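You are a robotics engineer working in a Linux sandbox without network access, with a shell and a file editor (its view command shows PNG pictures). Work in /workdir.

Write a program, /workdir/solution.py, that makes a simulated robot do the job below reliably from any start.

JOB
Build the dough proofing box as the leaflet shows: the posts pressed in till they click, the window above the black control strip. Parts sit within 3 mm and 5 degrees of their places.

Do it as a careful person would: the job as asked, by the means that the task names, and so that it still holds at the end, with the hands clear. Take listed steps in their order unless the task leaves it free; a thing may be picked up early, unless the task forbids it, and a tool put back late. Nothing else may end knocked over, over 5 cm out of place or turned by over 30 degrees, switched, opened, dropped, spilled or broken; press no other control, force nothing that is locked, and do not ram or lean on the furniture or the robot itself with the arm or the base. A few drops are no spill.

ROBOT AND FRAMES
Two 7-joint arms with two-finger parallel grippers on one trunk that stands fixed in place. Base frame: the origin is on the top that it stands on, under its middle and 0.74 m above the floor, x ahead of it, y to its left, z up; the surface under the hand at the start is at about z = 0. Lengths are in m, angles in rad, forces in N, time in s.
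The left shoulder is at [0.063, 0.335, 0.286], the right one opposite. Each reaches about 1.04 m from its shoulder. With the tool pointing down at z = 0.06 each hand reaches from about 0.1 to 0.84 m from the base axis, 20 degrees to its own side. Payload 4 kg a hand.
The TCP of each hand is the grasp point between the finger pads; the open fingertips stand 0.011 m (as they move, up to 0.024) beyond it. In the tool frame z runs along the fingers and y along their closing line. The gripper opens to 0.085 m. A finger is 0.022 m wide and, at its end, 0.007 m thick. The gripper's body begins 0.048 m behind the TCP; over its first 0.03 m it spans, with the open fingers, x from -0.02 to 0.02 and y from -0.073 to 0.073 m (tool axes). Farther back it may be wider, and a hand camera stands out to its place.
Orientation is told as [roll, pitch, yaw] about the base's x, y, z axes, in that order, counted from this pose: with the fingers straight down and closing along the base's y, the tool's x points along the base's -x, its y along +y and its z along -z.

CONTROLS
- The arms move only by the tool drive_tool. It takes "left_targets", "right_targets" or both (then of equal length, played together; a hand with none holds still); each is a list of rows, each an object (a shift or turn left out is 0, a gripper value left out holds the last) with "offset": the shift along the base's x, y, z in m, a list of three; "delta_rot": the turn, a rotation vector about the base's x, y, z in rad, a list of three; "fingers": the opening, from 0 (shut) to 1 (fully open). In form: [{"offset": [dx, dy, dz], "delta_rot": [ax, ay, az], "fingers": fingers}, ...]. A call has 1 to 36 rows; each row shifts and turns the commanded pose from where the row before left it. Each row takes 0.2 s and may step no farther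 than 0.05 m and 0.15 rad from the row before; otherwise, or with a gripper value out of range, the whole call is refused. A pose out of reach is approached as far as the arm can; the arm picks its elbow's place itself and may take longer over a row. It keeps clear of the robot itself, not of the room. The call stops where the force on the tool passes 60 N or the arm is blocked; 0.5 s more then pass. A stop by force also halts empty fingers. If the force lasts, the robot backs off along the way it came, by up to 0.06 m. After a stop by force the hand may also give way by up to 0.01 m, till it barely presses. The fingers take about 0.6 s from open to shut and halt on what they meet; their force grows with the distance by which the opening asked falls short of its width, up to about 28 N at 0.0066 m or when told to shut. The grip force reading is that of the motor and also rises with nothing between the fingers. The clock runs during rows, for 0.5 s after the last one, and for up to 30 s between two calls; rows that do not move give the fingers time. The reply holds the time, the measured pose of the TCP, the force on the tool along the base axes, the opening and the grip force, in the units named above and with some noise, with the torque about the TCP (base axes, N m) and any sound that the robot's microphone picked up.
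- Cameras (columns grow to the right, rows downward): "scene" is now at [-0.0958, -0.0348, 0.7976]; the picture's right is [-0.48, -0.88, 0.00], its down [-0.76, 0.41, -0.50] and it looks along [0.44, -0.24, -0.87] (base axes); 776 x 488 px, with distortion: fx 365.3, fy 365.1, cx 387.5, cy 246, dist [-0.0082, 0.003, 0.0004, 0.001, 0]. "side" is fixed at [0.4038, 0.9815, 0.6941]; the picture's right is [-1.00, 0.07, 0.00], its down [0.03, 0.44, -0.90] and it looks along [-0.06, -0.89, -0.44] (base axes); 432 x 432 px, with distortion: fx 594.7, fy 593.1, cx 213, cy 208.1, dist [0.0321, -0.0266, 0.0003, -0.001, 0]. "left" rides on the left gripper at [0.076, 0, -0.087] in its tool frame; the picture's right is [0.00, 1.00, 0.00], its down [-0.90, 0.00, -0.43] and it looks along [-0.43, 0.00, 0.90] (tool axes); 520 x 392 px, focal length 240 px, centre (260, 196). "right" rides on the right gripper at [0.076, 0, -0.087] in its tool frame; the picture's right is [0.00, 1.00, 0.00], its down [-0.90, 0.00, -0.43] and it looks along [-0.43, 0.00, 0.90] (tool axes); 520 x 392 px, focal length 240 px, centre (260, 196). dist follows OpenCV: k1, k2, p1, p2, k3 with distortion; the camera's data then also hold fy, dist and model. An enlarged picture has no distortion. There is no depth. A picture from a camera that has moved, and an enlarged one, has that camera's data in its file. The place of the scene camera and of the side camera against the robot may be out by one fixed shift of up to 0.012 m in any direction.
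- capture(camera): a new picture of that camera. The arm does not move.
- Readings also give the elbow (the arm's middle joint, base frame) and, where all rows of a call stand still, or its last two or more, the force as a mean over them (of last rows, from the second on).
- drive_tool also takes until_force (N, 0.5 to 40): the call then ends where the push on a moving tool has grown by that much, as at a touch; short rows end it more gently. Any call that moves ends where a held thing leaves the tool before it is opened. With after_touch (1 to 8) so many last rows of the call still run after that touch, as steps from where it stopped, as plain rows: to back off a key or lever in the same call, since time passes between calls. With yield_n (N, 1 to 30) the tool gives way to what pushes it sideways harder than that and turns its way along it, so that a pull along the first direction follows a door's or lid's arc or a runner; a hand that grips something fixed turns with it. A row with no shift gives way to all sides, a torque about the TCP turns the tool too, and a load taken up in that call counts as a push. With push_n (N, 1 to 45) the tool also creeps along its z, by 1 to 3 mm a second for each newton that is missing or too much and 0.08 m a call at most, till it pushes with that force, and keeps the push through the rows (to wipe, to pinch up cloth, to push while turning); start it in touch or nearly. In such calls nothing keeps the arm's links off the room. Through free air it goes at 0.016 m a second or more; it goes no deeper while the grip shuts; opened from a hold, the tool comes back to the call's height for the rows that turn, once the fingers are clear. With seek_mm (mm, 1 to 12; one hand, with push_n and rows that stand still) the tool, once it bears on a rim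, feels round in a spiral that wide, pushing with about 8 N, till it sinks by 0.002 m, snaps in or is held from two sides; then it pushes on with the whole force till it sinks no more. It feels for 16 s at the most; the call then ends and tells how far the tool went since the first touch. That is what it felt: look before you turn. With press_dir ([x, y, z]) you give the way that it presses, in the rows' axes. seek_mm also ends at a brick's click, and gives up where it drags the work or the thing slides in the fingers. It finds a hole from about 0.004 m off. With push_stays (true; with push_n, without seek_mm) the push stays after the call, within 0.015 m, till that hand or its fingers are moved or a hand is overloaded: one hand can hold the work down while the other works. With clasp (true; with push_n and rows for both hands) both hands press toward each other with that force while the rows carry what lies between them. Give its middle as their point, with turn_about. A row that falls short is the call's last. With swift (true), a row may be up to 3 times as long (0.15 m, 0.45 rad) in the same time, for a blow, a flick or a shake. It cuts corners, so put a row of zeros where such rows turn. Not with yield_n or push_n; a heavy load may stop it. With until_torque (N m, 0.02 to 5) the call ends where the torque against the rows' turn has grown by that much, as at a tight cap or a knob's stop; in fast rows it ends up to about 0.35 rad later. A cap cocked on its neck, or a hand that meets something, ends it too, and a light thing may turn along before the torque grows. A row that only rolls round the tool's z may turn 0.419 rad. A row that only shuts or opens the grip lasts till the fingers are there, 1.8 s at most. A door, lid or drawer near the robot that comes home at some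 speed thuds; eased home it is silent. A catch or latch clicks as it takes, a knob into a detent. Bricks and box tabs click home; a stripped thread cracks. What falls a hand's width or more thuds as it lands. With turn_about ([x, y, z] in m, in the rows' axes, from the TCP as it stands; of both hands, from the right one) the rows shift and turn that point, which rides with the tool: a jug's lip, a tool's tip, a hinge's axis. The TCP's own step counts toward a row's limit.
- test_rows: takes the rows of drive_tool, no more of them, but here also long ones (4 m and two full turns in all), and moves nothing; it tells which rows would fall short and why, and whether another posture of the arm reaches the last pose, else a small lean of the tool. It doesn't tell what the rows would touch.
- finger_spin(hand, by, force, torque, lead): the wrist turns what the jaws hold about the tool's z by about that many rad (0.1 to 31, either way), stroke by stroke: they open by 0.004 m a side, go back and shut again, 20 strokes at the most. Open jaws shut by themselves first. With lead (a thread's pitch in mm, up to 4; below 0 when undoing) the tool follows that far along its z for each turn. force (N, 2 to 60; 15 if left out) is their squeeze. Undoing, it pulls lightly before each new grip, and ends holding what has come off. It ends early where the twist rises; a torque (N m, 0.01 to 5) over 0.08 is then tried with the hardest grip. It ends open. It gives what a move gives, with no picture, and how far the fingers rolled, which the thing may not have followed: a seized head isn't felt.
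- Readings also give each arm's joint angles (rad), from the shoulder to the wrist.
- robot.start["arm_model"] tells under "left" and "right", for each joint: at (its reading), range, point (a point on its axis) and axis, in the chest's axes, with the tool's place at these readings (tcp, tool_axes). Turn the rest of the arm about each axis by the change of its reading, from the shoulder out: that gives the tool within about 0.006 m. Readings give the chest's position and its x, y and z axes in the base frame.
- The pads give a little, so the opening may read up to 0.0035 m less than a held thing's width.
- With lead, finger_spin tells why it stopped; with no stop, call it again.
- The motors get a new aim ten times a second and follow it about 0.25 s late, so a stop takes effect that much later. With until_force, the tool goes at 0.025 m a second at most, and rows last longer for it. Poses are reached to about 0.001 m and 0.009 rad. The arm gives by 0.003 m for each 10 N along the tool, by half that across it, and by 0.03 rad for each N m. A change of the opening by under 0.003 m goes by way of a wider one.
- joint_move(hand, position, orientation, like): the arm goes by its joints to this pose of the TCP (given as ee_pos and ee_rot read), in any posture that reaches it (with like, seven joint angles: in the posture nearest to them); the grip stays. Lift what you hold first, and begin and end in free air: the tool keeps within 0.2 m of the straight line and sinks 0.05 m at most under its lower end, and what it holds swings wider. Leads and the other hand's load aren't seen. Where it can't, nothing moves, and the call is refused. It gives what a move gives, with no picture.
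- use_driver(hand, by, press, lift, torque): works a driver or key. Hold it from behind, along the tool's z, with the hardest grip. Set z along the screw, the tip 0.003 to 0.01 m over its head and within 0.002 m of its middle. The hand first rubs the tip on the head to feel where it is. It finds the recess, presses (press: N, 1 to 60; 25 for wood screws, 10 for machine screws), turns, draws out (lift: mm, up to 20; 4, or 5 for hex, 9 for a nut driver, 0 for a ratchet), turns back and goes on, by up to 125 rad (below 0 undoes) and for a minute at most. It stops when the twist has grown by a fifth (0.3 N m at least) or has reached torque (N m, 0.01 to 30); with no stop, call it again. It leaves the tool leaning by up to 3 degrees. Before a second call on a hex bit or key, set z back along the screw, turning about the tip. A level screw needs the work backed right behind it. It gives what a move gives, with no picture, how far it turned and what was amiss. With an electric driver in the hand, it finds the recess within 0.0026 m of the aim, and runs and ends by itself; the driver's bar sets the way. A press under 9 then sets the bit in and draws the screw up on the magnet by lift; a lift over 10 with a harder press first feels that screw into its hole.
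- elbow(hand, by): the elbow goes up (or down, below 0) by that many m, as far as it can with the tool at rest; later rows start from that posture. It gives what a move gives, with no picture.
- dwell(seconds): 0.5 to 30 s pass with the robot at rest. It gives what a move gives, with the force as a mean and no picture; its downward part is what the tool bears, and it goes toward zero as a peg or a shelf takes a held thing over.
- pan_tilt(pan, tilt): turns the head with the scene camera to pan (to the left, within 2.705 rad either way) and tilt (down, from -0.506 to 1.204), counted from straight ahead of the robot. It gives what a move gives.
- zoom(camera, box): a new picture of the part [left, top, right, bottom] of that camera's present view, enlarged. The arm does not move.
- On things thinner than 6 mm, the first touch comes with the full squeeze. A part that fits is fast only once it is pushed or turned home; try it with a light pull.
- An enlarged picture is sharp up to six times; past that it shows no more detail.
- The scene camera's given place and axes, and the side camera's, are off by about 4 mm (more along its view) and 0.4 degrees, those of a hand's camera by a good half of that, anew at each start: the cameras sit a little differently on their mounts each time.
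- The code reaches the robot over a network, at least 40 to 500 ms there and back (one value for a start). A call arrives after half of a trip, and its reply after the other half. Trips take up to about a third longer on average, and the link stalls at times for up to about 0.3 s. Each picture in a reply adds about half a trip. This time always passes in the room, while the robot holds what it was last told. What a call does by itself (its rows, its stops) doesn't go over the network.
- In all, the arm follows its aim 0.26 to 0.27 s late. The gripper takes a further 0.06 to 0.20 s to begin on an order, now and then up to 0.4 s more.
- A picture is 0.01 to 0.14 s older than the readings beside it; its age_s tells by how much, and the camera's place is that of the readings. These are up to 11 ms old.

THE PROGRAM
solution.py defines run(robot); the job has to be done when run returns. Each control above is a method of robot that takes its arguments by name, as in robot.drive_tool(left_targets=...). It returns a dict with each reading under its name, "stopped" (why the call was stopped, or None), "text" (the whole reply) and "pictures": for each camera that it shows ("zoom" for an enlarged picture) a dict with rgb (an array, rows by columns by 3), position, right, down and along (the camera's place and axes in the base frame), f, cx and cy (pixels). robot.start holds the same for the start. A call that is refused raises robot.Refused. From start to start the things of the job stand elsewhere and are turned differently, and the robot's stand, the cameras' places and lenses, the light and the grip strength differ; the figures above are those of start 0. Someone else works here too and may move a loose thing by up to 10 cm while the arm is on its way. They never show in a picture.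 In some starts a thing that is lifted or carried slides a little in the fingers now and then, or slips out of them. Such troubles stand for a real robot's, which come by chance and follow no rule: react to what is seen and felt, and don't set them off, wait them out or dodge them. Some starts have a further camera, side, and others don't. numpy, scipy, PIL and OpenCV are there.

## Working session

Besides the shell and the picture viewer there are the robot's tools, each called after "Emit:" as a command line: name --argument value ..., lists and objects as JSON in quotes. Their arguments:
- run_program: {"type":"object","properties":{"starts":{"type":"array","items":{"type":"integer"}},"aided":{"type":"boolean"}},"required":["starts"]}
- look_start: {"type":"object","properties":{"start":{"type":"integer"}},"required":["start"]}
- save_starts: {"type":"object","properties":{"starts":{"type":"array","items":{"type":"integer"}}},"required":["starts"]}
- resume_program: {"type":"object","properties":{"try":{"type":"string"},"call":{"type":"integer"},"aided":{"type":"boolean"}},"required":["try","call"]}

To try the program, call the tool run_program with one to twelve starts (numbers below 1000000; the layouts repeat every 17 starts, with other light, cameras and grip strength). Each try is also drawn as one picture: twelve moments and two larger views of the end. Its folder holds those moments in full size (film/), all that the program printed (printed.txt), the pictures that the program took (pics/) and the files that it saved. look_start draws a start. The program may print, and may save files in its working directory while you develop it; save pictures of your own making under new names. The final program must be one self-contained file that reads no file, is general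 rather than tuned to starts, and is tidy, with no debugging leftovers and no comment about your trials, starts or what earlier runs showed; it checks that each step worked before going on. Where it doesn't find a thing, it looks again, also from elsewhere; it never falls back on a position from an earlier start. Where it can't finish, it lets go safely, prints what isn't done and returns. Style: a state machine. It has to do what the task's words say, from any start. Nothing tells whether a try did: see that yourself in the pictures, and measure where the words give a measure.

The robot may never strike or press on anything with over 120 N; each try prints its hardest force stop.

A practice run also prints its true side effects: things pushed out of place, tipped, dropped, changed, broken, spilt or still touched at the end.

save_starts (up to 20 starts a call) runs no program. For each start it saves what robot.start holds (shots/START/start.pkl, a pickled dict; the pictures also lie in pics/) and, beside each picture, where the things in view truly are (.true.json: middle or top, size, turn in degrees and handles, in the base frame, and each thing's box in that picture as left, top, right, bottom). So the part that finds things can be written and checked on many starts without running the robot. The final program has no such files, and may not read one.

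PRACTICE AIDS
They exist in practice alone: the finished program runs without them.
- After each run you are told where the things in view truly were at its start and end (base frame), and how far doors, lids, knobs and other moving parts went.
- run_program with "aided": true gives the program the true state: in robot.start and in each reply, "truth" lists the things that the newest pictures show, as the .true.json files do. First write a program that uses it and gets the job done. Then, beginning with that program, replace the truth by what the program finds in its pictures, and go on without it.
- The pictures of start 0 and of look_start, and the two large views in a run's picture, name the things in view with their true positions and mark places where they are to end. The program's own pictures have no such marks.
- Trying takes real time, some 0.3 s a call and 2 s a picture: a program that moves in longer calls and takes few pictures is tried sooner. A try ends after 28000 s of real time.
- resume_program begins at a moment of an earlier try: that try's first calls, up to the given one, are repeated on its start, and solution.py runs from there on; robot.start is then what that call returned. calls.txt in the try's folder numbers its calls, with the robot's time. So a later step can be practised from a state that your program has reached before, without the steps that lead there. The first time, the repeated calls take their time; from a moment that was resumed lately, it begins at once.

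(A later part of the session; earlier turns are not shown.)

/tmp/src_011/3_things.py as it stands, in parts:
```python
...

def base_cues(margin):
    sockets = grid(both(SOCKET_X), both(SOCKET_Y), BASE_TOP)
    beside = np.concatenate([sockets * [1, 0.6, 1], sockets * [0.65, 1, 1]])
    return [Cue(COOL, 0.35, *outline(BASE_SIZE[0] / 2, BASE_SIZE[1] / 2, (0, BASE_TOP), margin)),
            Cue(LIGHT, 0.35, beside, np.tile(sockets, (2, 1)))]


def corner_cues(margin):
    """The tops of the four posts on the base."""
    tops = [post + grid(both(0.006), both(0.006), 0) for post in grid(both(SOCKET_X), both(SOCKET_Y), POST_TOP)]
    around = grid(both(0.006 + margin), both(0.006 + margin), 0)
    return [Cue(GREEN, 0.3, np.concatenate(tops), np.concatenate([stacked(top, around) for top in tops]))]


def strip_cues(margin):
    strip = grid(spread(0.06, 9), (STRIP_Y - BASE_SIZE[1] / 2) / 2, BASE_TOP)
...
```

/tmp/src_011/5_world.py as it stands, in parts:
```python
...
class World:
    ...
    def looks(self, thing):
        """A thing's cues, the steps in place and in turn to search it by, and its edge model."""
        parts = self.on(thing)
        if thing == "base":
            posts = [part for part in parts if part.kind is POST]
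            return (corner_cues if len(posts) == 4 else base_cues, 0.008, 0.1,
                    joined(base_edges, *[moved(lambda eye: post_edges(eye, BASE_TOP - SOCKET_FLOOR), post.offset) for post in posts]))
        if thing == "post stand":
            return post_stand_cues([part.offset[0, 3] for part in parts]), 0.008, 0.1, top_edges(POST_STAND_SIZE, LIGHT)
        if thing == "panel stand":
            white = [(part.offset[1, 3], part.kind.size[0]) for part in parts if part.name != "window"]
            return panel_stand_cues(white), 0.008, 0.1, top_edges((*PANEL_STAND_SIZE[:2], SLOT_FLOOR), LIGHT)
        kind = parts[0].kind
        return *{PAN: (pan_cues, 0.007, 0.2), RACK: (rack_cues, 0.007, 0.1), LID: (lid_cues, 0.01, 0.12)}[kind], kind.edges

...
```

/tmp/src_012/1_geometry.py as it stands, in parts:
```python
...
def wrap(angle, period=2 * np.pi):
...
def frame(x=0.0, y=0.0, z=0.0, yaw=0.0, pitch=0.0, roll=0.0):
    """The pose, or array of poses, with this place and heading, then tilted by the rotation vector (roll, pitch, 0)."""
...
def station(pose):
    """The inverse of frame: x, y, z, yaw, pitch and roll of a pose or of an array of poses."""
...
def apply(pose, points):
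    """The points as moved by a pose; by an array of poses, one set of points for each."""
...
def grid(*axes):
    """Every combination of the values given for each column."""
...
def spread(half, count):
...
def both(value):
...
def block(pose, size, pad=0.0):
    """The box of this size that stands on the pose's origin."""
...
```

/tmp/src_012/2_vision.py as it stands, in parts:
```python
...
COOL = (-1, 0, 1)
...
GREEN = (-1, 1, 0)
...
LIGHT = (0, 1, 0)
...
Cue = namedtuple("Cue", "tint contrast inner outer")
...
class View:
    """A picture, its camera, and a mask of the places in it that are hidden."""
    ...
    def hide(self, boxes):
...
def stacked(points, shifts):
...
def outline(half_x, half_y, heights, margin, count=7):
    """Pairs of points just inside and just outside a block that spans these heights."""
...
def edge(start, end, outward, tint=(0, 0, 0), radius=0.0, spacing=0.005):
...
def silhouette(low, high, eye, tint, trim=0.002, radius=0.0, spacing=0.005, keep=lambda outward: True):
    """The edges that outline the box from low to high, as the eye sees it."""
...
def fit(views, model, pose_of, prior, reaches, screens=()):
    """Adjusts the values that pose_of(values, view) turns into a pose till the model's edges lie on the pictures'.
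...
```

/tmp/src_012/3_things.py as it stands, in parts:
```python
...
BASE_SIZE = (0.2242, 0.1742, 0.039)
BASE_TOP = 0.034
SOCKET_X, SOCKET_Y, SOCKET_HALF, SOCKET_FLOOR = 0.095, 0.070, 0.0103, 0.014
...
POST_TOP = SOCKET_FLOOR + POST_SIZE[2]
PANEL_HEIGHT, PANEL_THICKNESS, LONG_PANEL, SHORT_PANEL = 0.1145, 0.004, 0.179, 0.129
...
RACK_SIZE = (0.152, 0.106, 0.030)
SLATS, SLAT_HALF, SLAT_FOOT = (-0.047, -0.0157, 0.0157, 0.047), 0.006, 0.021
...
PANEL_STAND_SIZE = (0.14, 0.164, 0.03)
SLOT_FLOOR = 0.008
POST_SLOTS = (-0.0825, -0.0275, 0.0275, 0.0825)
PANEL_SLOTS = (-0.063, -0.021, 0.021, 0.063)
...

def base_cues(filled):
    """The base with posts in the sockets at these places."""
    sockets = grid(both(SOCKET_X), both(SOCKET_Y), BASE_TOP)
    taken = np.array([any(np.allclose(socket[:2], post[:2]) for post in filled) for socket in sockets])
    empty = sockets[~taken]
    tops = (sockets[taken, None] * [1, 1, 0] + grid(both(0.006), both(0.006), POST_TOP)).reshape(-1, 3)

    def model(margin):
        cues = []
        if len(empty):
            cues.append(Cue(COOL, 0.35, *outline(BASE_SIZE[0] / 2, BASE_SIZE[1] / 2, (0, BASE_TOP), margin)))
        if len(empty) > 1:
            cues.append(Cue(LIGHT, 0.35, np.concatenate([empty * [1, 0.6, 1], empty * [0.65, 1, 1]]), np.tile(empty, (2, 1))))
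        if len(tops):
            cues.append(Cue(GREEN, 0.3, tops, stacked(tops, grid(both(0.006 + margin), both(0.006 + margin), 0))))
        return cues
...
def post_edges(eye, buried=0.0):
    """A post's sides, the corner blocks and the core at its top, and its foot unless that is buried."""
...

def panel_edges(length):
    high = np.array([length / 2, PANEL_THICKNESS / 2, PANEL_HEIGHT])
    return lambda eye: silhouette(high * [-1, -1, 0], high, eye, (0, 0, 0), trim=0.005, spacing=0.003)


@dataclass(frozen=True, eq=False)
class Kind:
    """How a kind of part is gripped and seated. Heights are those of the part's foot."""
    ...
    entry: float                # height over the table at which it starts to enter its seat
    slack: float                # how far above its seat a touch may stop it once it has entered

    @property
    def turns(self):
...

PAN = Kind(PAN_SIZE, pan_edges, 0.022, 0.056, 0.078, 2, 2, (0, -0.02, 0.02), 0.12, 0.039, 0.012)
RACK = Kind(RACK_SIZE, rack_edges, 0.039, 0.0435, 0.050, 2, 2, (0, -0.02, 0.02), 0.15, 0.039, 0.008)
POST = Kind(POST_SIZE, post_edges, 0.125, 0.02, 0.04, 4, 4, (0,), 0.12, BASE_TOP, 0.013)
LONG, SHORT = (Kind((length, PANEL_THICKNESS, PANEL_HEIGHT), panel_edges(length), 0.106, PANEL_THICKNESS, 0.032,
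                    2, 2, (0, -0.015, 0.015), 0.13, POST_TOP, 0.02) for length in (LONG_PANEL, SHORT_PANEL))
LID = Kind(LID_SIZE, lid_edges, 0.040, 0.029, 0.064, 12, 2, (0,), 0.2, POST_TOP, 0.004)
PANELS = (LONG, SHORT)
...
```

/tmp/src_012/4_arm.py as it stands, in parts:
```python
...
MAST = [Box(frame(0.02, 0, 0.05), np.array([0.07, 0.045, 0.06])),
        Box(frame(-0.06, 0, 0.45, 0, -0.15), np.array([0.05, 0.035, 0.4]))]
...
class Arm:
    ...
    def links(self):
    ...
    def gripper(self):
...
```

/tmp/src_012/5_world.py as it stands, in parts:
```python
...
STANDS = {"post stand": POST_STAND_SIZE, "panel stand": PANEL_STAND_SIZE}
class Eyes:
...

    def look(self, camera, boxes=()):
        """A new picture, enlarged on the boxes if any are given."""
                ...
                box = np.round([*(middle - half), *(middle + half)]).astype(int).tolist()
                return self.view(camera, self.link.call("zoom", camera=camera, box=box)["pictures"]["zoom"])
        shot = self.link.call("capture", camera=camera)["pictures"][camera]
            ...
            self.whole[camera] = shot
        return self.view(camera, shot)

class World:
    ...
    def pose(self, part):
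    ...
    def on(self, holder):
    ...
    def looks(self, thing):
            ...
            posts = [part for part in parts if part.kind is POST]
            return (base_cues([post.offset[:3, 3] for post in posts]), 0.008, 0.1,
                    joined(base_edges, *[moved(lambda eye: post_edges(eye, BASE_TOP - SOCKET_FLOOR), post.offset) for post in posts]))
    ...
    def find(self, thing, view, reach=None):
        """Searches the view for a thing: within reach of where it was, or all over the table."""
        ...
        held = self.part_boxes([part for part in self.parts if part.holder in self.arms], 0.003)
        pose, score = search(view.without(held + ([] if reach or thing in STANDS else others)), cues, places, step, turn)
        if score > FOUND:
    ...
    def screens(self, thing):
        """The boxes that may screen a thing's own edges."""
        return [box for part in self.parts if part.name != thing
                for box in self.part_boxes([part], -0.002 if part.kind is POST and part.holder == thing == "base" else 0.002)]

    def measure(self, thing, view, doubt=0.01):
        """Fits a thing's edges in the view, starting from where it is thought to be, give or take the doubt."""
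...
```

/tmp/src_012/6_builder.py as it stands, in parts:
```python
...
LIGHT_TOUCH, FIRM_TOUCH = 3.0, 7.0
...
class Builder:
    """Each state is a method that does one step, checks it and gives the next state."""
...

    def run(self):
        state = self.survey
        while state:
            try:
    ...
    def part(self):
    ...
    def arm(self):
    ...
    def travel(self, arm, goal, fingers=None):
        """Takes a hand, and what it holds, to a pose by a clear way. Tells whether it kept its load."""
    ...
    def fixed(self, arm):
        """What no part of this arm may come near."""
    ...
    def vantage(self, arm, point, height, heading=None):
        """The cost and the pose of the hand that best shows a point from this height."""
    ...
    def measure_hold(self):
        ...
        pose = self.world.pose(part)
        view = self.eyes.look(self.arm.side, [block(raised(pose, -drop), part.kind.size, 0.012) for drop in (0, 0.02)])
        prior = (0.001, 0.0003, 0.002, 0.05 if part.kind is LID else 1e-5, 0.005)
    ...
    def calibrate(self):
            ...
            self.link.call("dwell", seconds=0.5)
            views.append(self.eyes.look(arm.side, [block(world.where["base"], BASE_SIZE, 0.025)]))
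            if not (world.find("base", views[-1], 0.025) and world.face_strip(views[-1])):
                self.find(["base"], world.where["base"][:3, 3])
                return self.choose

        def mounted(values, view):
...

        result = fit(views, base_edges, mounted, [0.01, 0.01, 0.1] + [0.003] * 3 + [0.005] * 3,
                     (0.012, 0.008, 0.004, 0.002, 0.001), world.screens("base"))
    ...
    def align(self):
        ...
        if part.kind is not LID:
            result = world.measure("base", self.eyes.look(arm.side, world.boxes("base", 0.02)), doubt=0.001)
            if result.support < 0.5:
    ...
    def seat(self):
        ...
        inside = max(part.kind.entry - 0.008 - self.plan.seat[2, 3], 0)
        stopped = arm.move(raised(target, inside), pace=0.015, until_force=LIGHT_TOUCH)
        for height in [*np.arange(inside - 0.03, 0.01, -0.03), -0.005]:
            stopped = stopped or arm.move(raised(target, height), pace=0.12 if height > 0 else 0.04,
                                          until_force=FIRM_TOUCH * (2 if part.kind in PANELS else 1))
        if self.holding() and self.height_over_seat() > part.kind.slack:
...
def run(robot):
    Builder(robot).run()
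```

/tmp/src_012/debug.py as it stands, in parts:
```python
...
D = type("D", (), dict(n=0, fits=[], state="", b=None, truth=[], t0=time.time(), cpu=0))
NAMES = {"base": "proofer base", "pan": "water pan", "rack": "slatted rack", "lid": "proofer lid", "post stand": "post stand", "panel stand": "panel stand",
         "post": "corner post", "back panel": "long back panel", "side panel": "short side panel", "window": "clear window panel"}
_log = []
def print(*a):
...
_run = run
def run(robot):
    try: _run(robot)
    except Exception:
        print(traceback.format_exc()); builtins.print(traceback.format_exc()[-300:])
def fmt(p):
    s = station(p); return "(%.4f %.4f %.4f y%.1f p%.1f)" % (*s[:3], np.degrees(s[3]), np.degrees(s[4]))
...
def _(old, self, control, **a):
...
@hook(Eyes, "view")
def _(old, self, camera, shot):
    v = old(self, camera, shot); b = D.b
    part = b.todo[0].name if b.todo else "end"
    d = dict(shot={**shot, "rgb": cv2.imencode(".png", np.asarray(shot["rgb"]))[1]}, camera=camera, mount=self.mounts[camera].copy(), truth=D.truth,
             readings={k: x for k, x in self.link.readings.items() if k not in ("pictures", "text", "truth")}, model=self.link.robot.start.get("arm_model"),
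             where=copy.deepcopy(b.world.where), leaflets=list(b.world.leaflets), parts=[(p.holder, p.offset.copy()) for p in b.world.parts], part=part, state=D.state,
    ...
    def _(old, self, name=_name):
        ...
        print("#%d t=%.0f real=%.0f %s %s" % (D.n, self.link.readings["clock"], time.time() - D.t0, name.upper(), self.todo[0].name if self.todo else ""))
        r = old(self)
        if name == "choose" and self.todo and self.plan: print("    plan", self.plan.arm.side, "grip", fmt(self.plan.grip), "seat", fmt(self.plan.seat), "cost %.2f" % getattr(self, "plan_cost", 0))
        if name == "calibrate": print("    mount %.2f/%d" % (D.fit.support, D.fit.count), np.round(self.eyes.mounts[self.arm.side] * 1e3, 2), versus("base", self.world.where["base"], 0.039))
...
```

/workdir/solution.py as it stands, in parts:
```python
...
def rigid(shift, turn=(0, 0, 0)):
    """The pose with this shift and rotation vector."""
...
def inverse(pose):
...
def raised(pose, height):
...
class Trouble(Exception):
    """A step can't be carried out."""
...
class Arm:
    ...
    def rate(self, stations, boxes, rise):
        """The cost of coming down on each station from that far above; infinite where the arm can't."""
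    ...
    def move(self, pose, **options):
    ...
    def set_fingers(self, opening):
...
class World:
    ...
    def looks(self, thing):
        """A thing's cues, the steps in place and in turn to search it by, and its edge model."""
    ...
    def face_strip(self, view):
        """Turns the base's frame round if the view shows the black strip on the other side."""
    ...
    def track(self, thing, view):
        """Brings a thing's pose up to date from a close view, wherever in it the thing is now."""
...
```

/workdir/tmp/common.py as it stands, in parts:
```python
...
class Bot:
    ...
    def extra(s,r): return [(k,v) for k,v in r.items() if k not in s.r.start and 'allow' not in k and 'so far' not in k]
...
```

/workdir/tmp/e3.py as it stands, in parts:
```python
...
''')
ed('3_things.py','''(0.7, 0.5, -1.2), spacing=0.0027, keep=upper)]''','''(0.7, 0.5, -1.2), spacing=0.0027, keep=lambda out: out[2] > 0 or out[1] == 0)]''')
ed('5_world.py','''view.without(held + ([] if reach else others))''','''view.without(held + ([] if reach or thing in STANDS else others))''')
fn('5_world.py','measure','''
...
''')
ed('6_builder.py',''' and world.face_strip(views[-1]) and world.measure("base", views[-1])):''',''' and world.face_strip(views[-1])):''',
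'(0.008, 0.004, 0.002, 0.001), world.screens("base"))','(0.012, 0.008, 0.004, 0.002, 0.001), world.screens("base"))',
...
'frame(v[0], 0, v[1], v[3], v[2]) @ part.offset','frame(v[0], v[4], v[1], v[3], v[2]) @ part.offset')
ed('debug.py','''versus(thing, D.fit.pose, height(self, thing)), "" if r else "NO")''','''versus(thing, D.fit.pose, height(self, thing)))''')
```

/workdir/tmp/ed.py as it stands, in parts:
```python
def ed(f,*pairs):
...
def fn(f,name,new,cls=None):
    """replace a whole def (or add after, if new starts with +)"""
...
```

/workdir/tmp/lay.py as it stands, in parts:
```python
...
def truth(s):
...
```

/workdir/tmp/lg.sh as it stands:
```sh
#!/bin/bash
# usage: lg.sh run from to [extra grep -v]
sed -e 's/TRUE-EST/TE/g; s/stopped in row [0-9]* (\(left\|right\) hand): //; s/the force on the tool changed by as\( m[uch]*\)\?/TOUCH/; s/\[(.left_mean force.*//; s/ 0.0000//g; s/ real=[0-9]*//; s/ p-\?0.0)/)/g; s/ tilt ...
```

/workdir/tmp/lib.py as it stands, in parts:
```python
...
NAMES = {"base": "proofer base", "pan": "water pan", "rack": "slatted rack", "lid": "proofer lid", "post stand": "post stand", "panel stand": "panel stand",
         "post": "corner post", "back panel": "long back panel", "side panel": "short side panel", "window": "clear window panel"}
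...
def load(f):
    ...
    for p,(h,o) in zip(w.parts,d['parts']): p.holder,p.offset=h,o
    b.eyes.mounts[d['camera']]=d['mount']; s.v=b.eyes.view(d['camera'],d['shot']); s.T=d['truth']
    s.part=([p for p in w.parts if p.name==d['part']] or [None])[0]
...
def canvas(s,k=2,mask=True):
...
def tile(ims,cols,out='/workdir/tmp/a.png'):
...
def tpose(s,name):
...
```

View /workdir/tmp/a.png

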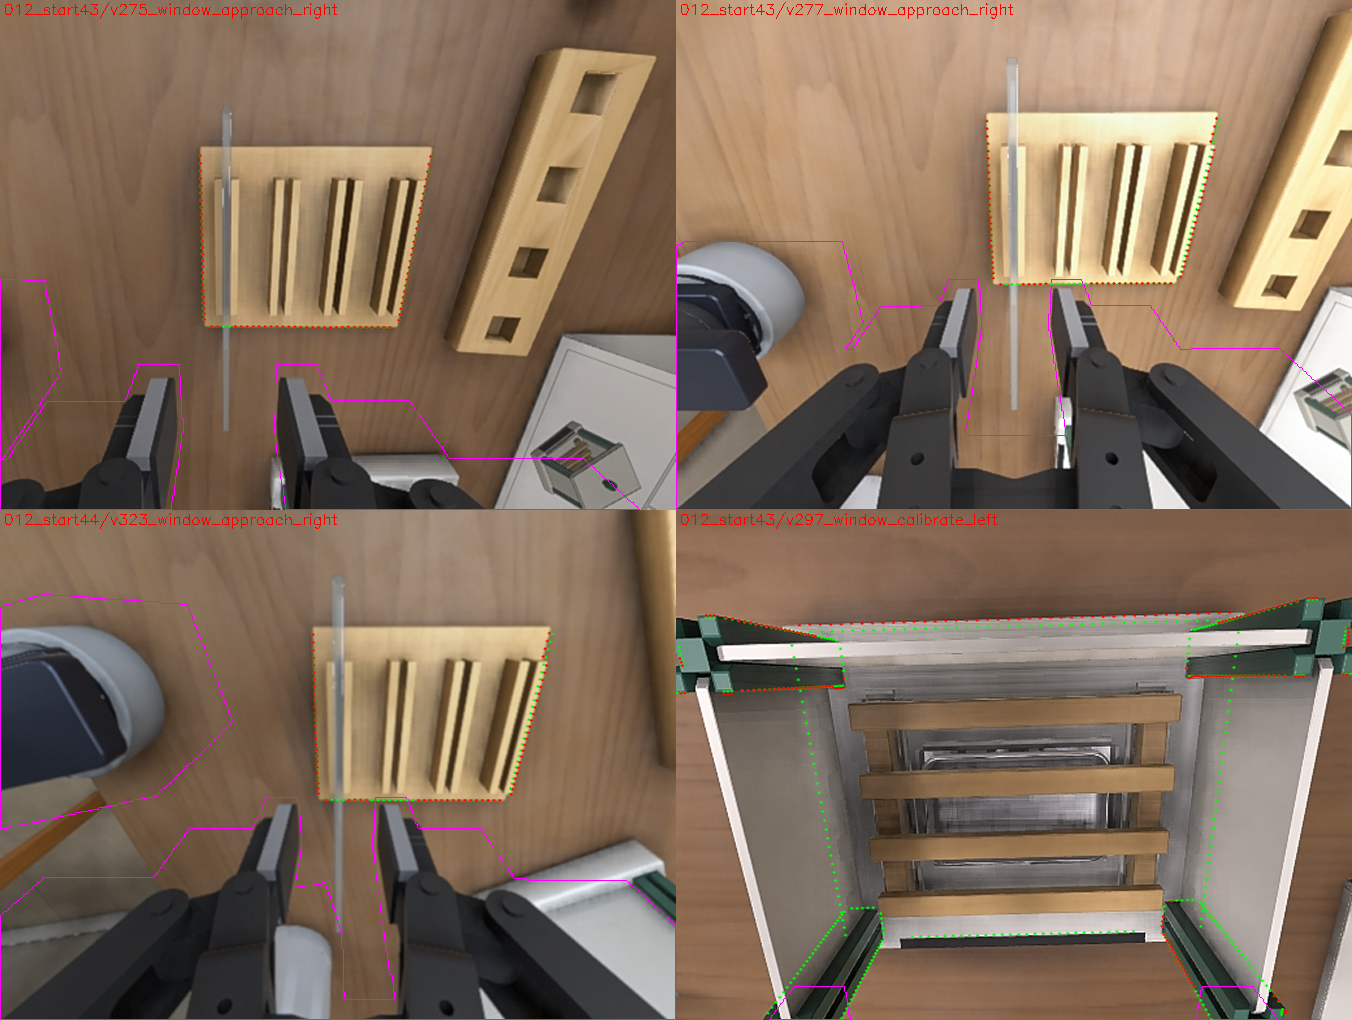

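```bash
cd /workdir; cat > tmp/e1.py <<'EOF'
exec(open('/workdir/tmp/ed.py').read())
fn('3_things.py','panel_edges','''
def panel_edges(length):
    """A panel's outline and the two ends of its top."""
    high = np.array([length / 2, PANEL_THICKNESS / 2, PANEL_HEIGHT])
    ends = [edge(high * [side, -0.3, 1], high * [side, 0.3, 1], (side, 0, 0), spacing=0.0001) for side in both(1)]
    return lambda eye: ends + silhouette(high * [-1, -1, 0], high, eye, (0, 0, 0), trim=0.005, spacing=0.003)
''')
fn('3_things.py','base_cues','''
def base_cues(margin):
    sockets = grid(both(SOCKET_X), both(SOCKET_Y), BASE_TOP)
    beside = np.concatenate([sockets * [1, 0.6, 1], sockets * [0.65, 1, 1]])
    return [Cue(COOL, 0.35, *outline(BASE_SIZE[0] / 2, BASE_SIZE[1] / 2, (0, BASE_TOP), margin)),
            Cue(LIGHT, 0.35, beside, np.tile(sockets, (2, 1)))]


def corner_cues(margin):
    """The tops of the four posts on the base, and the base's white rim between them."""
    tops = (grid(both(SOCKET_X), both(SOCKET_Y), POST_TOP)[:, None] + grid(both(0.006), both(0.006), 0)).reshape(-1, 3)
    rim = outline(BASE_SIZE[0] / 2, BASE_SIZE[1] / 2, BASE_TOP, margin)[0]
    return [Cue(GREEN, 0.2, tops, stacked(tops, grid(spread(0.012 + margin, 3), spread(0.012 + margin, 3), 0))),
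            Cue(COOL, 0.25, rim, stacked(rim[:, 0], grid(both(0.1), both(0.1), -BASE_TOP)))]
''')
ed('5_world.py','base_cues([post.offset[:3, 3] for post in posts])','corner_cues if len(posts) == 4 else base_cues',
'''        return [box for part in self.parts if part.name != thing
''','''        ribs = [block(self.where[thing] @ frame(y=slot), RIB_SIZE) for slot in PANEL_SLOTS if thing == "panel stand"]
        return ribs + [box for part in self.parts if part.name != thing
''')
ed('3_things.py','SLOT_FLOOR = 0.008','SLOT_FLOOR, RIB_SIZE = 0.008, (0.104, 0.018, 0.03)')
EOF
python3 tmp/e1.py; cat > tmp/t.py <<'EOF'
exec(open('/workdir/tmp/lib.py').read())
def err(s,pose):
    p=s.part; L=[t for t in s.T if t["name"]==NAMES[p.name.rstrip(" 1234")]]
    if not L: return None
    c=apply(pose,(0,0,p.kind.size[2]/2)); t=min(L,key=lambda t:np.linalg.norm(c-t['centre']))
    return ((np.array(t['centre'])-c)@s.b.arm.pose[:3,:3])[:2]*1e3
R={}
for d in sorted(glob.glob('/workdir/runs/012*')):
  fs=sorted(glob.glob(d+'/v*_approach_*.pkl')); o=''
  for f in fs:
    s=load(f); p=s.part
    if p.holder not in STANDS or s.b.arm.pose[2,3]>0.21: continue
    m=s.w.measure(p.holder,s.v); s.w.where[p.holder]=m.pose; P=s.w.pose(p)
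    r=fit([s.v],(lambda e:post_edges(e,0.018)) if p.kind is POST else p.kind.edges,lambda v,_:P@frame(*v),(0.002,0.002,0.0005),(0.004,0.002,0.001),s.w.screens(p.name)+[block(s.w.where[p.holder],STANDS[p.holder])])
    a,b=err(s,P),err(s,r.pose)
    if a is None or abs(a).max()>10: continue
    R.setdefault(p.kind is POST,[]).append([m.support,r.support,*a,*b]); o+=' %s %.1f>%.1f'%(p.name[0],a[0],b[0])
  print(d[-2:],o)
for k in R: A=np.array(R[k]); print(k,len(A),'min',A.min(0),'mean',A.mean(0),'sd',A.std(0))
EOF
python3 tmp/t.py
```

```text
34  p -0.7>-0.2 p -1.4>-0.8 p -0.2>-0.3 p -1.1>-0.8 p 0.2>0.3 b -1.2>-0.1 s -1.5>-0.7
35  p -0.6>-0.4
36  p -1.2>-1.1 p 0.0>0.8 p 0.6>0.5 p -0.6>-0.3
38  p -1.4>-0.8 p -0.7>-1.1 p -0.8>-0.7 p -2.6>-1.1 b -2.0>-0.3 s -1.4>-0.5 s -1.9>-1.0 w -1.8>-0.1
40  p -1.2>-0.9 p -0.8>-0.5 p 0.1>0.3 p -1.3>0.2 b -0.7>0.6 s 0.2>-0.2 s -0.9>-3.0 w 0.0>0.4
41  p -0.1>0.4 p -0.1>0.6 p 0.7>0.6
43  p 0.3>0.9 p 1.2>1.0 p 0.8>0.9 p -0.3>1.0 b -0.3>1.2 s 0.1>1.0 s -0.6>0.1 w 0.7>2.0
44  p -0.5>0.3 p -0.5>0.6 p 0.4>0.6 p -0.3>0.2 b -1.4>0.4 s -1.8>-0.6 s -1.2>-0.1 w -1.4>0.3 w -1.2>0.5
45  p -1.5>-1.2 p -0.3>-0.7
46  p -1.8>-0.7 p -0.6>0.3 p -0.7>0.2 p -0.6>0.5 b -0.3>0.9 s -0.9>-0.3 s 0.4>-0.7 w 0.2>-0.4 w 0.0>-1.1 w 0.2>-1.8
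47 
48  p -0.6>-0.2 p 0.5>0.8 p 0.8>0.5 p -1.5>0.2 p 0.1>0.5 b -0.4>0.2 s -0.1>0.1 s 0.0>0.4 w -0.3>0.1
True 40 min [ 0.988  0.713 -2.589 -1.107 -1.221 -0.952] mean [ 0.999  0.86  -0.457  0.079  0.015  0.082] sd [0.003 0.047 0.795 0.548 0.665 0.433]
False 29 min [ 0.931  0.615 -2.046 -1.042 -2.95  -0.444] mean [ 0.992  0.87  -0.68   0.013 -0.095  0.36 ] sd [0.021 0.091 0.775 0.786 0.915 0.531]
```

```bash
cd /workdir; f(){ tmp/lg.sh 012_start$1 $2 $3 "APPROACH\|CARRY\|ALIGN\|RETRY$4" | sed 's/nominal TE/n/; s/fit TE/f/; s/T \[[^]]*\] //' | cut -c1-165; echo; }; f 45 55 142 '\|find.*0.025\|plan' ; f 46 28 125 '\|find.*0.025\|plan'; ls runs/012_start45/*lost* | head -14 | xargs -n1 basename | tr '\n' ' '
```

```text
 #56 r (0.5708 -0.6252 0.0412 y-110.8 p8.6) F [-0.4, 0.6, -1.0] op 0.0498 
 #60 r (0.5718 -0.6246 0.0387 y-110.9 p8.6) F [-0.3, -0.1, -0.3] op 0.0434 
 #62 hold 0.94 n(1.3 0.3 1.8 y-0.2) f(0.1 -0.1 1.3 y-0.2) p0.1
 #63 r (0.5711 -0.5981 0.1411 y-104.9 p8.8) F [1.4, 1.4, -0.4] op 0.0 the held thing left the tool; the comma 
#63 t=133 LOST rack
 #64 r (0.5697 -0.6011 0.1405 y-105.5 p8.5) F [-0.7, -0.4, 0.3] op 0.0853 
 #91 find rack None 0.94 (0.5700 -0.6172 y-111.2) TE(7.6 1.9 0.0 y0.2)
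 #93 measure rack 0.91/212 [ 0. 2.2 -0.7 9.2] TE(7.6 -0.4 0.7 y-0.3)
 #93 measure rack 1.00/232 [ -1.1 -2.3 -0.7 -15.9] TE(0.5 -0.4 0.7 y-0.3)
 #95 measure rack 1.00/186 [ 0.1 -0.3 -0.7 0.4] TE(0.4 -0.1 0.7 y-0.3)
 #95 measure rack 1.00/186 [ -0.6 0. -0.7 -24.6] TE(0.4 -0.1 0.7 y-0.3)
 #97 r (0.5687 -0.6244 0.0393 y-111.1 p8.6) F [-0.3, -0.3, 0.3] op 0.05 
 #101 r (0.5692 -0.6251 0.0403 y-110.6 p8.6) F [-1.0, -0.3, 0.4] op 0.0432 
 #102 r (0.5690 -0.6236 0.0754 y-110.5 p8.5) F [-0.2, -0.8, -0.2] op 0.0 the held thing left the tool; the comma 
#102 t=186 LOST rack
 #103 r (0.5690 -0.6236 0.0753 y-110.5 p8.5) F [-0.3, 0.5, 0.0] op 0.085 
 #128 find rack None 0.97 (0.5700 -0.6155 y-109.8) TE(8.7 1.0 0.0 y0.8)
 #130 measure rack 0.90/208 [-0. 1.7 -0.7 18. ] TE(8.7 -0.9 0.7 y-0.2)
 #130 measure rack 1.00/232 [-1.2 -3. -0.6 -7.2] TE(-0.1 -0.8 0.6 y-0.2)
 #132 measure rack 1.00/187 [-0.4 -0.1 -0.9 0.5] TE(0.3 -0.8 0.9 y-0.2)
 #132 measure rack 1.00/187 [-1.6 1.9 -0.9 0.5] TE(0.3 -0.8 0.9 y-0.2)
 #134 r (0.5698 -0.6245 0.0414 y-108.7 p8.5) F [1.1, -0.2, 0.3] op 0.0501 
 #138 r (0.5680 -0.6248 0.0402 y-108.7 p8.8) F [-0.4, 0.9, 0.9] op 0.0432 
 #139 r (0.5678 -0.6235 0.0743 y-108.7 p8.8) F [1.0, -0.9, -0.4] op 0.0 the held thing left the tool; the comma 
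#139 t=235 LOST rack
 #140 r (0.5677 -0.6234 0.0740 y-108.7 p8.8) F [-0.2, -0.3, 0.0] op 0.085 

 #28 measure pan 1.00/90 [-0.2 0. 0.1 0.1] TE(-0.4 -0.1 -0.1 y0.3)
 #28 measure pan 1.00/90 [-0.7 0.5 0.1 0.1] TE(-0.4 -0.1 -0.1 y0.3)
 #30 r (0.3126 -1.0443 0.0229 y91.5 p17.2) F [-0.5, 0.4, 0.4] op 0.078 
 #34 r (0.3122 -1.0440 0.0256 y91.8 p17.1) F [-0.3, 0.9, 0.7] op 0.056 
 #36 hold 0.83 n(-0.5 0.3 -1.9 y0.2) f(-0.9 0.1 0.1 y0.2) p-0.0
 #37 r (0.3179 -1.0092 0.1053 y83.8 p17.1) F [0.5, 0.9, 0.0] op 0.0 the held thing left the tool; the comma 
#37 t=93 LOST pan
 #38 r (0.3187 -1.0099 0.1044 y83.9 p17.2) F [0.3, -0.1, -0.4] op 0.0849 
 #40 r (0.3170 -1.0090 0.3458 y84.0 p17.5) F [-0.3, 0.7, -0.3] op 0.0849 [('right hand out of reach, approached as far as the arm can', 'row 8 (row 8
 #64 find pan None 0.48 NO
 #66 find pan None 0.71 (0.3130 -1.0470 y-85.5) TE(0.0 -0.0 0.0 y-1.5)
 #69 measure pan 1.00/90 [ 0.4 -0.3 0.3 -30.3] TE(-0.4 0.3 -0.3 y0.2)
 #69 measure pan 1.00/90 [-0.1 0.2 0.2 19. ] TE(-0.4 0.3 -0.2 y0.2)
 #71 measure pan 1.00/90 [ 0. 0. 0.3 -1. ] TE(-0.4 0.3 -0.3 y0.3)
 #71 measure pan 1.00/90 [-0.5 0.5 0.3 -1.1] TE(-0.4 0.3 -0.3 y0.3)
 #73 r (0.3129 -1.0475 0.0246 y92.6 p17.3) F [0.3, -0.2, 0.9] op 0.078 
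 #77 r (0.3124 -1.0474 0.0244 y93.2 p17.7) F [0.5, 0.3, -0.2] op 0.0562 
 #79 hold 0.81 n(-1.0 -0.6 0.1 y-0.2) f(-0.9 -0.9 0.7 y-0.2) p0.5
 #80 r (0.3246 -0.7832 0.1122 y32.0 p17.5) F [1.0, 0.5, 0.1] op 0.0001 the held thing left the tool; the comm 
#80 t=172 LOST pan
 #81 r (0.3232 -0.7848 0.1121 y32.0 p17.6) F [0.4, -1.1, -0.6] op 0.085 
 #108 find pan None 0.48 NO
 #110 find pan None 0.59 (0.3428 -0.9157 y-139.9) TE(-0.4 -3.2 7.0 y0.9 tilt9)
 #112 measure pan 0.89/67 [-1.4 -1.5 -0.4 6.7] TE(1.0 -1.7 7.4 y0.5 tilt9)
 #114 measure pan 0.85/64 [ -0.6 -0.3 0.5 -11.4] TE(1.6 -1.4 6.5 y1.2 tilt9)
 #116 r (0.3272 -0.9268 0.0256 y-140.3 p8.6) F [0.1, -1.6, 2.9] op 0.0777 
 #120 r (0.3306 -0.9249 0.0219 y-140.2 p8.8) F [0.4, -0.2, 7.3] op 0.0564 
 #122 hold 0.66 n(2.4 -0.5 8.3 y0.3 tilt9) f(-0.4 -0.5 7.1 y0.3 tilt9) p-0.2
 #124 measure base 1.00/94 [-0. -0.1 -0. -0.2] TE(0.5 -0.4 0.5 y-0.4)
 #125 hold 0.70 n(2.5 0.1 9.5 y-0.3 tilt9) f(0.7 -0.1 14.1 y-0.3 tilt9) p-0.3

v065_rack_lost_right.pkl v069_rack_lost_right.pkl v070_rack_lost_right.pkl v074_rack_lost_right.pkl v075_rack_lost_right.pkl v078_rack_lost_right.pkl v079_rack_lost_right.pkl v082_rack_lost_right.pkl v083_rack_lost_right.pkl v087_rack_lost_right.pkl v088_rack_lost_right.pkl v090_rack_lost_scene.pkl v091_rack_lost_scene.pkl v104_rack_lost_right.pkl 
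```

```bash
cd /workdir; ls runs/012_start41/*lost* runs/012_start46/*window_lost* | xargs -n1 basename | cut -c1-4 | tr '\n' ' '; cat > tmp/t.py <<'EOF'
exec(open('/workdir/tmp/lib.py').read())
ims=[]
for pat in ('012_start41/*lost*','012_start46/*window_lost*'):
    fs=sorted(glob.glob('/workdir/runs/'+pat))
    for f in (fs[1],fs[4],fs[8]): s=load(f); ims.append(canvas(s,1))
tile(ims,3)
EOF
python3 tmp/t.py; grep -B3 "LOST" runs/012_start41/log.txt runs/012_start46/log.txt | grep "left the" | cut -c1-120
```

```text
v179 v183 v184 v187 v188 v191 v192 v196 v197 v200 v201 v204 v401 v405 v406 v409 v410 v413 v414 v417 v418 v421 v422 v425 runs/012_start41/log.txt-      #177 l (0.3306 0.1649 0.2092 y19.6 p-0.3) F [-0.9, -0.1, -0.3] T [-0.01, 0.0, 0.0] op 0.0
runs/012_start46/log.txt-      #37 r (0.3179 -1.0092 0.1053 y83.8 p17.1) F [0.5, 0.9, 0.0] T [-0.02, 0.0, -0.04] op 0.0 
runs/012_start46/log.txt-      #80 r (0.3246 -0.7832 0.1122 y32.0 p17.5) F [1.0, 0.5, 0.1] T [-0.07, 0.1, 0.0] op 0.0001
runs/012_start46/log.txt-      #399 r (0.2885 -0.3619 0.2751 y0.4 p17.1) F [-0.5, 0.0, 0.1] T [-0.01, -0.03, 0.05] op 0.
```

View /workdir/tmp/a.png

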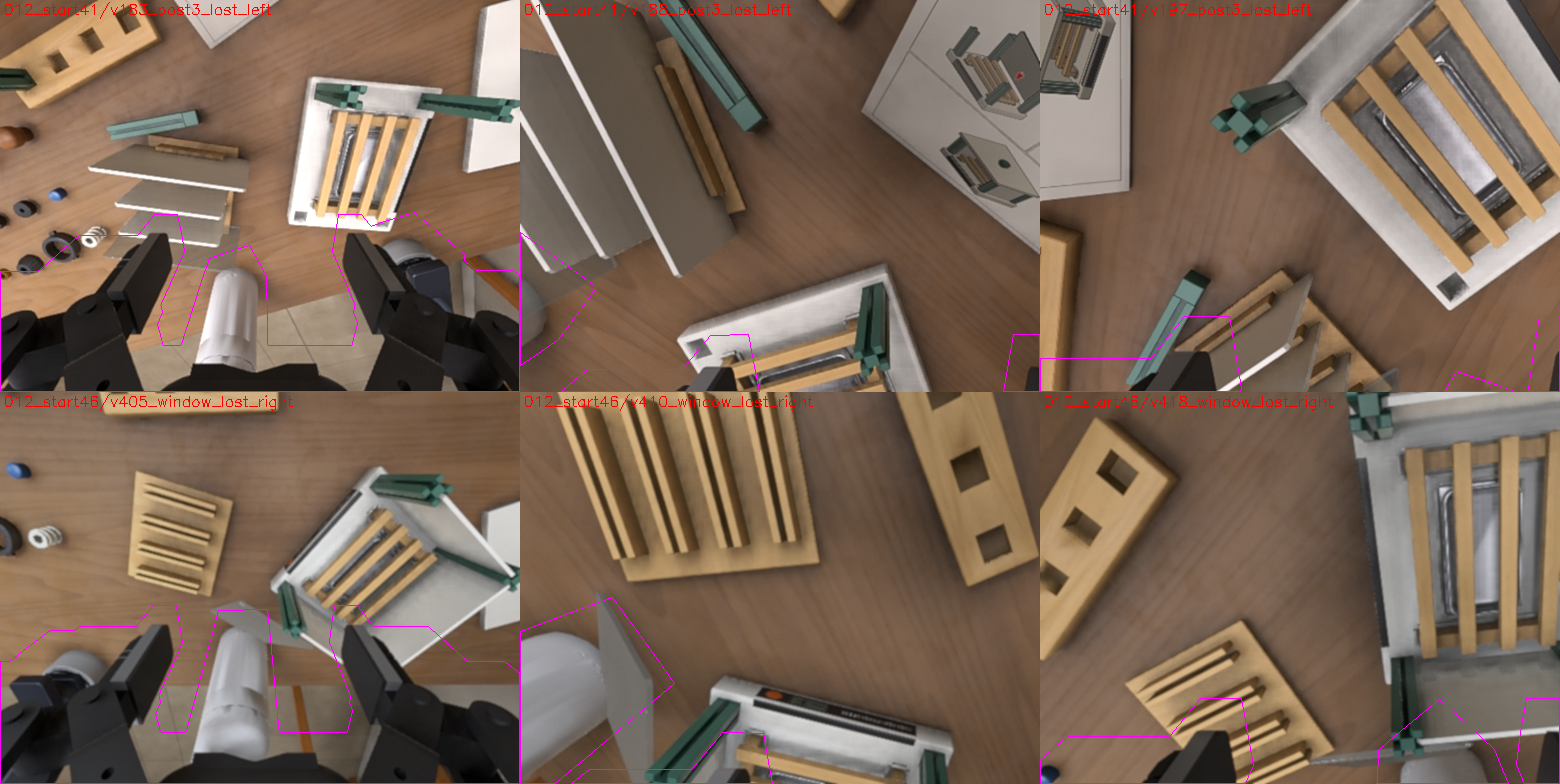

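```bash
cd /workdir; cat > tmp/e1.py <<'EOF'
exec(open('/workdir/tmp/ed.py').read())
fn('5_world.py','view','''
    def view(self, camera, shot, close=False):
        """The picture with the robot's own body hidden; if what matters is close to a hand, only its gripper."""
        boxes = MAST[:1]
        for side, arm in self.arms.items():
            own = side == camera
            boxes = boxes + arm.links()[:2 if own else None] + arm.gripper()[:-1 if own else None]
        return View(shot, self.mounts[camera]).hide(self.arms[camera].gripper()[:-1] if close else boxes)
''')
ed('5_world.py','def look(self, camera, boxes=()):','def look(self, camera, boxes=(), close=False):',
'["pictures"]["zoom"])','["pictures"]["zoom"], close)','return self.view(camera, shot)','return self.view(camera, shot, close)',
'''([] if reach or thing in STANDS else others)''','''([] if reach or last is None and thing in STANDS else others)''')
ed('debug.py','''def _(old, self, camera, shot):
    v = old(self, camera, shot);''','''def _(old, self, camera, shot, close=False):
    v = old(self, camera, shot, close);''','camera=camera, mount','camera=camera, close=close, mount')
ed('../tmp/lib.py',"d['camera'],d['shot'])","d['camera'],d['shot'],d.get('close',False))")
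ed('6_builder.py','for drop in (0, 0.02)])','for drop in (0, 0.02)], True)',
'[block(world.where["base"], BASE_SIZE, 0.025)]','world.boxes("base", 0.02)')
EOF
python3 tmp/e1.py; cat > tmp/t.py <<'EOF'
exec(open('/workdir/tmp/lib.py').read())
s=load('012_start46:405'); print([t for t in s.T if 'window' in t['name']])
s=load('012_start41:183'); print([t for t in s.T if 'corner post' in t['name'] and t['tilt']>5])
# base search with four posts
o={}
for f in sorted(glob.glob('/workdir/runs/012_start4[3468]/v*_[sw]*_[sc]*[hke]_*.pkl')+glob.glob('/workdir/runs/012_start38/v*_w*_*[ec]*.pkl')+glob.glob('/workdir/runs/012_start46/v*_window_lost*scene.pkl'))[::2]:
    s=load(f); w=s.w
    if len([p for p in w.on('base') if p.kind is POST])<4 or s.d['state'] in('align','carry','seat','approach','recover') : continue
    tp=tpose(s,'base')
    if not len(tp): continue
    res=[]
    for reach in (0.025,None):
        w.where['base']=tp@frame(0.01,0.01,0,0.1+np.pi*round((station(s.d['where']['base'])[3]-station(tp)[3])/np.pi)); 
        _s=search
        def search(*a,**k):
            global R; R=_s(*a,**k); return R
        w.find('base',s.v,reach); search=_s
        res.append('%.2f %.0fmm %.0fdeg'%(R[1],1e3*np.linalg.norm(R[0][:2,3]-tp[:2,3]),np.degrees(wrap(station(R[0])[3]-station(tp)[3],np.pi))))
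    print(f[18:],res)
EOF
python3 tmp/t.py
```

```text
[{'name': 'clear window panel', 'centre': [0.152, -0.352, 0.07], 'size': [0.179, 0.004, 0.114], 'yaw': 143.0, 'tilt': 90, 'foot_top_z': [0.0, 0.139]}]
[{'name': 'corner post', 'centre': [0.405, 0.303, 0.01], 'size': [0.02, 0.02, 0.135], 'yaw': -12.0, 'tilt': 90, 'foot_top_z': [0.0, 0.02]}]
start38/v316_window_calibrate_left.pkl ['0.50 60mm 24deg', '0.53 139mm 30deg']
start38/v320_window_calibrate_scene.pkl ['0.52 8mm -4deg', '0.52 156mm -31deg']
start43/v242_sidepanel1_check_right.pkl ['0.56 3mm -1deg', '0.55 9mm -3deg']
start43/v278_window_search_scene.pkl ['0.72 9mm 0deg', '0.72 8mm -1deg']
start43/v298_window_calibrate_scene.pkl ['0.77 7mm -1deg', '0.57 538mm -3deg']
start43/v302_window_calibrate_scene.pkl ['0.76 7mm 1deg', '0.56 538mm -3deg']
start43/v306_window_calibrate_scene.pkl ['0.75 7mm 0deg', '0.56 538mm -3deg']
start43/v310_window_calibrate_scene.pkl ['0.75 7mm 0deg', '0.57 540mm -3deg']
start43/v314_window_calibrate_scene.pkl ['0.73 9mm 1deg', '0.56 538mm -3deg']
start44/v318_sidepanel2_check_right.pkl ['0.49 4mm 0deg', '0.48 47mm 66deg']
start44/v328_window_search_scene.pkl ['0.67 7mm 0deg', '0.89 872mm -7deg']
start46/v330_sidepanel1_check_right.pkl ['0.55 3mm 0deg', '0.50 123mm 85deg']
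start46/v370_window_search_scene.pkl ['0.30 25mm -20deg', '0.91 884mm 43deg']
start46/v381_window_search_scene.pkl ['0.30 25mm -20deg', '0.90 827mm 56deg']
start46/v425_window_lost_scene.pkl ['0.37 43mm -10deg', '0.91 882mm 43deg']
start48/v378_sidepanel2_check_right.pkl ['0.51 13mm 0deg', '0.48 72mm 0deg']
```

```bash
cd /workdir; cat > tmp/e1.py <<'EOF'
exec(open('/workdir/tmp/ed.py').read())
fn('3_things.py','corner_cues','''
def corner_cues(margin):
    """The four posts on the base, and the rack between them."""
    posts = grid(both(SOCKET_X), both(SOCKET_Y), np.linspace(0.06, POST_TOP, 5))
    slats = grid(spread(0.05, 5), SLATS[1:3], BASE_TOP + RACK_SIZE[2])
    return [Cue(GREEN, 0.15, posts, stacked(posts, grid(spread(0.025, 3), spread(0.025, 3), 0))),
            Cue(GREEN, 0.15, posts, np.tile(slats, (2, 1)))]
''')
EOF
python3 tmp/e1.py; sed -i 's/for reach in (0.025,None)/for reach in (0.025,0.15)/; /^s=load/d' tmp/t.py; python3 tmp/t.py
```

```text
start38/v316_window_calibrate_left.pkl ['0.74 0mm -3deg', '0.74 1mm -3deg']
start38/v320_window_calibrate_scene.pkl ['0.67 31mm 1deg', '0.72 150mm -36deg']
start43/v242_sidepanel1_check_right.pkl ['0.97 5mm 0deg', '0.97 5mm 0deg']
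start43/v278_window_search_scene.pkl ['0.95 15mm -4deg', '0.95 14mm -4deg']
start43/v298_window_calibrate_scene.pkl ['0.90 15mm -3deg', '0.94 34mm 0deg']
start43/v302_window_calibrate_scene.pkl ['0.92 13mm 4deg', '0.92 12mm 3deg']
start43/v306_window_calibrate_scene.pkl ['0.89 11mm 3deg', '0.91 36mm -3deg']
start43/v310_window_calibrate_scene.pkl ['0.89 11mm 4deg', '0.91 34mm 0deg']
start43/v314_window_calibrate_scene.pkl ['0.89 15mm 6deg', '0.91 40mm -3deg']
start44/v318_sidepanel2_check_right.pkl ['0.94 1mm -1deg', '0.94 3mm -1deg']
start44/v328_window_search_scene.pkl ['0.90 10mm 3deg', '0.91 13mm 0deg']
start46/v330_sidepanel1_check_right.pkl ['0.95 3mm -1deg', '0.95 4mm -1deg']
start46/v370_window_search_scene.pkl ['0.30 50mm 6deg', '0.47 149mm -53deg']
start46/v381_window_search_scene.pkl ['0.30 50mm 6deg', '0.47 146mm -56deg']
start46/v425_window_lost_scene.pkl ['0.38 43mm -13deg', '0.76 186mm 82deg']
start48/v378_sidepanel2_check_right.pkl ['0.82 5mm 4deg', '0.81 5mm 2deg']
```

```bash
cd /workdir; cat > tmp/e1.py <<'EOF'
exec(open('/workdir/tmp/ed.py').read())
ed('6_builder.py','''    def run(self):
        state = self.survey
        while state:''','''    def run(self, state):
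        while state:''','''    Builder(robot).run()''','''    builder = Builder(robot)
    builder.run(builder.survey)''',
'''            if not (world.find("base", views[-1], 0.025) and world.face_strip(views[-1])):
                self.find(["base"], world.where["base"][:3, 3])
                return self.choose
''','''            if not (world.track("base", views[-1]) and (world.on("base") or world.face_strip(views[-1]))):
                raise Trouble("the base isn't where it was")
''','result = fit(views, base_edges, mounted,','result = fit(views, world.looks("base")[3], mounted,',
'stopped = arm.move(raised(target, inside), pace=0.015, until_force=LIGHT_TOUCH)',
'stopped = arm.move(raised(target, inside), pace=0.025, until_force=part.kind.push)',
'until_force=FIRM_TOUCH * (2 if part.kind in PANELS else 1))','until_force=2 * part.kind.push)')
ed('3_things.py','''    slack: float                # how far above its seat a touch may stop it once it has entered
''','''    slack: float                # how far above its seat a touch may stop it once it has entered
    push: float                 # the force that takes it over the lead-in of its seat
''','0.039, 0.012)','0.039, 0.012, 4)','0.039, 0.008)','0.039, 0.008, 4)','BASE_TOP, 0.013)','BASE_TOP, 0.013, 9)','POST_TOP, 0.02)','POST_TOP, 0.02, 6)','POST_TOP, 0.004)','POST_TOP, 0.004, 5)')
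ed('debug.py','''    try: _run(robot)
''','''    try:
        if "RESUME" in globals(): resume(robot)
        elif "main" in globals(): main(robot)
        else: _run(robot)
''','''def fmt(p):''','''import io, base64, zlib
class Pk(pickle.Pickler):
    def persistent_id(self, o):
        if o is D.b.link.robot: return "robot"
        if isinstance(o, (Kind, type)):
            for k, v in globals().items():
                if v is o and k not in ("Rotation",): return k
        if isinstance(o, np.ndarray) and o.ndim == 3 and o.size > 50000: return "zeros %d %d" % o.shape[:2]
def dump(b, state):
    f = io.BytesIO(); Pk(f).dump((b.__dict__, state, D.n, b.link.robot.start.get("arm_model") or D.model, D.truth)); open("s%03d_%s.pk" % (D.n, state), "wb").write(zlib.compress(f.getvalue()))
def undump(data, robot):
    u = pickle.Unpickler(io.BytesIO(zlib.decompress(data)))
    u.persistent_load = lambda k: robot if k == "robot" else np.zeros((*map(int, k.split()[1:]), 3), np.uint8) if k.startswith("zeros") else globals()[k]
    d, state, D.n, D.model, D.truth = u.load()
    rb = type("R", (), dict(start={**d["link"].readings, "arm_model": D.model, "pictures": {}}))
    b = D.b = Builder(rb); b.__dict__.update(d); return b, state
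def resume(robot):
    b, state = undump(base64.b64decode(RESUME), robot)
    if "main" in globals(): main(robot, b)
    else: b.run(getattr(b, state))
def fmt(p):''','''        r = old(self)
        if name == "choose"''','''        if name in ("choose", "lost", "recover", "experiment"): dump(self, name)
        r = old(self)
        if name == "choose"''','model=self.link.robot.start.get("arm_model")','model=self.link.robot.start.get("arm_model") or D.model')
EOF
python3 tmp/e1.py; cat > build.sh <<'EOF'
#!/bin/bash
# build.sh [clean | extra.py [state.pk]]
cd /workdir; cat src/[1-9]_*.py > solution.py
if [ "$1" != clean ]; then cat src/debug.py >> solution.py
  for a in "$@"; do case $a in *.py) cat $a >> solution.py;; *.pk) echo "RESUME = '$(base64 -w0 $a)'" >> solution.py;; esac; done
fi
python3 -c "import solution" && wc -l solution.py
EOF
cat > tmp/x1.py <<'EOF'
def main(robot):
    b = D.b = Builder(robot); w = b.world
    b.todo = w.parts[6:7]; st = b.survey
    while st.__name__ != "carry": st = st()
    arm, part = b.arm, b.part
    place = frame(*SPOT, 0, 0)
    place = min((place @ frame(yaw=y) for y in (np.pi / 2, -np.pi / 2)), key=lambda p: arm.rate(station(p @ inverse(part.offset))[None], b.fixed(arm), 0.1)[0])
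    b.travel(arm, raised(place @ inverse(part.offset), 0.02))
    arm.move(raised(arm.pose, -0.03), pace=0.1, until_force=3)
    foot = w.pose(part); turn = frame(*foot[:3, 3]) @ rigid((0, 0, 0), (0, -0.7, 0)) @ inverse(frame(*foot[:3, 3]))
    arm.move(raised(turn @ arm.pose, 0.002), pace=0.5)
    arm.set_fingers(0.085); arm.move(arm.pose @ frame(z=0.08), pace=0.5)
    part.holder = "none"
    b.travel(arm, b.vantage(arm, place[:3, 3], 0.3)[1]); b.eyes.look(arm.side)
    builtins.print([t for t in D.truth if "long" in t["name"]]); dump(b, "experiment")
SPOT = (0.45, -0.1)
EOF
python3 - <<'EOF'
import sys; sys.path.insert(0,'/workdir/tmp')
from lay import truth
for s in (2,7,14,16,3,5,15):
    T=truth(s); print(s,{k[:7]+k[-3:]:v[0]['centre'][:2] for k,v in T.items() if k in('proofer base','proofer lid','water pan','slatted rack','long back panel','leaflet')})
EOF
```

```text
2 {'prooferase': [0.276, 0.222], 'water ppan': [0.3, -0.319], 'slattedack': [0.459, -0.149], 'prooferlid': [0.216, -0.081], 'long banel': [0.4, 0.434]}
7 {'prooferase': [0.241, 0.046], 'water ppan': [0.272, -0.383], 'slattedack': [0.573, -0.339], 'prooferlid': [0.248, -0.224], 'long banel': [0.345, 0.272]}
14 {'prooferase': [0.235, 0.097], 'water ppan': [0.349, -0.356], 'slattedack': [0.456, -0.229], 'prooferlid': [0.117, -0.166], 'long banel': [0.333, 0.425]}
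16 {'prooferase': [0.292, -0.201], 'water ppan': [0.462, -0.436], 'slattedack': [0.502, -0.622], 'prooferlid': [0.231, -0.515], 'long banel': [0.295, 0.067], 'leafletlet': [0.635, -0.143]}
3 {'prooferase': [0.313, 0.024], 'water ppan': [0.317, -0.481], 'slattedack': [0.568, -0.347], 'prooferlid': [0.29, -0.262], 'long banel': [0.398, 0.301], 'leafletlet': [0.628, -0.034]}
5 {'prooferase': [0.358, -0.016], 'water ppan': [0.37, -0.513], 'slattedack': [0.617, -0.327], 'prooferlid': [0.335, -0.316], 'long banel': [0.413, 0.285], 'leafletlet': [0.642, -0.012]}
15 {'prooferase': [0.347, -0.111], 'water ppan': [0.322, -0.561], 'slattedack': [0.583, -0.502], 'prooferlid': [0.26, -0.392], 'long banel': [0.376, 0.194]}
```

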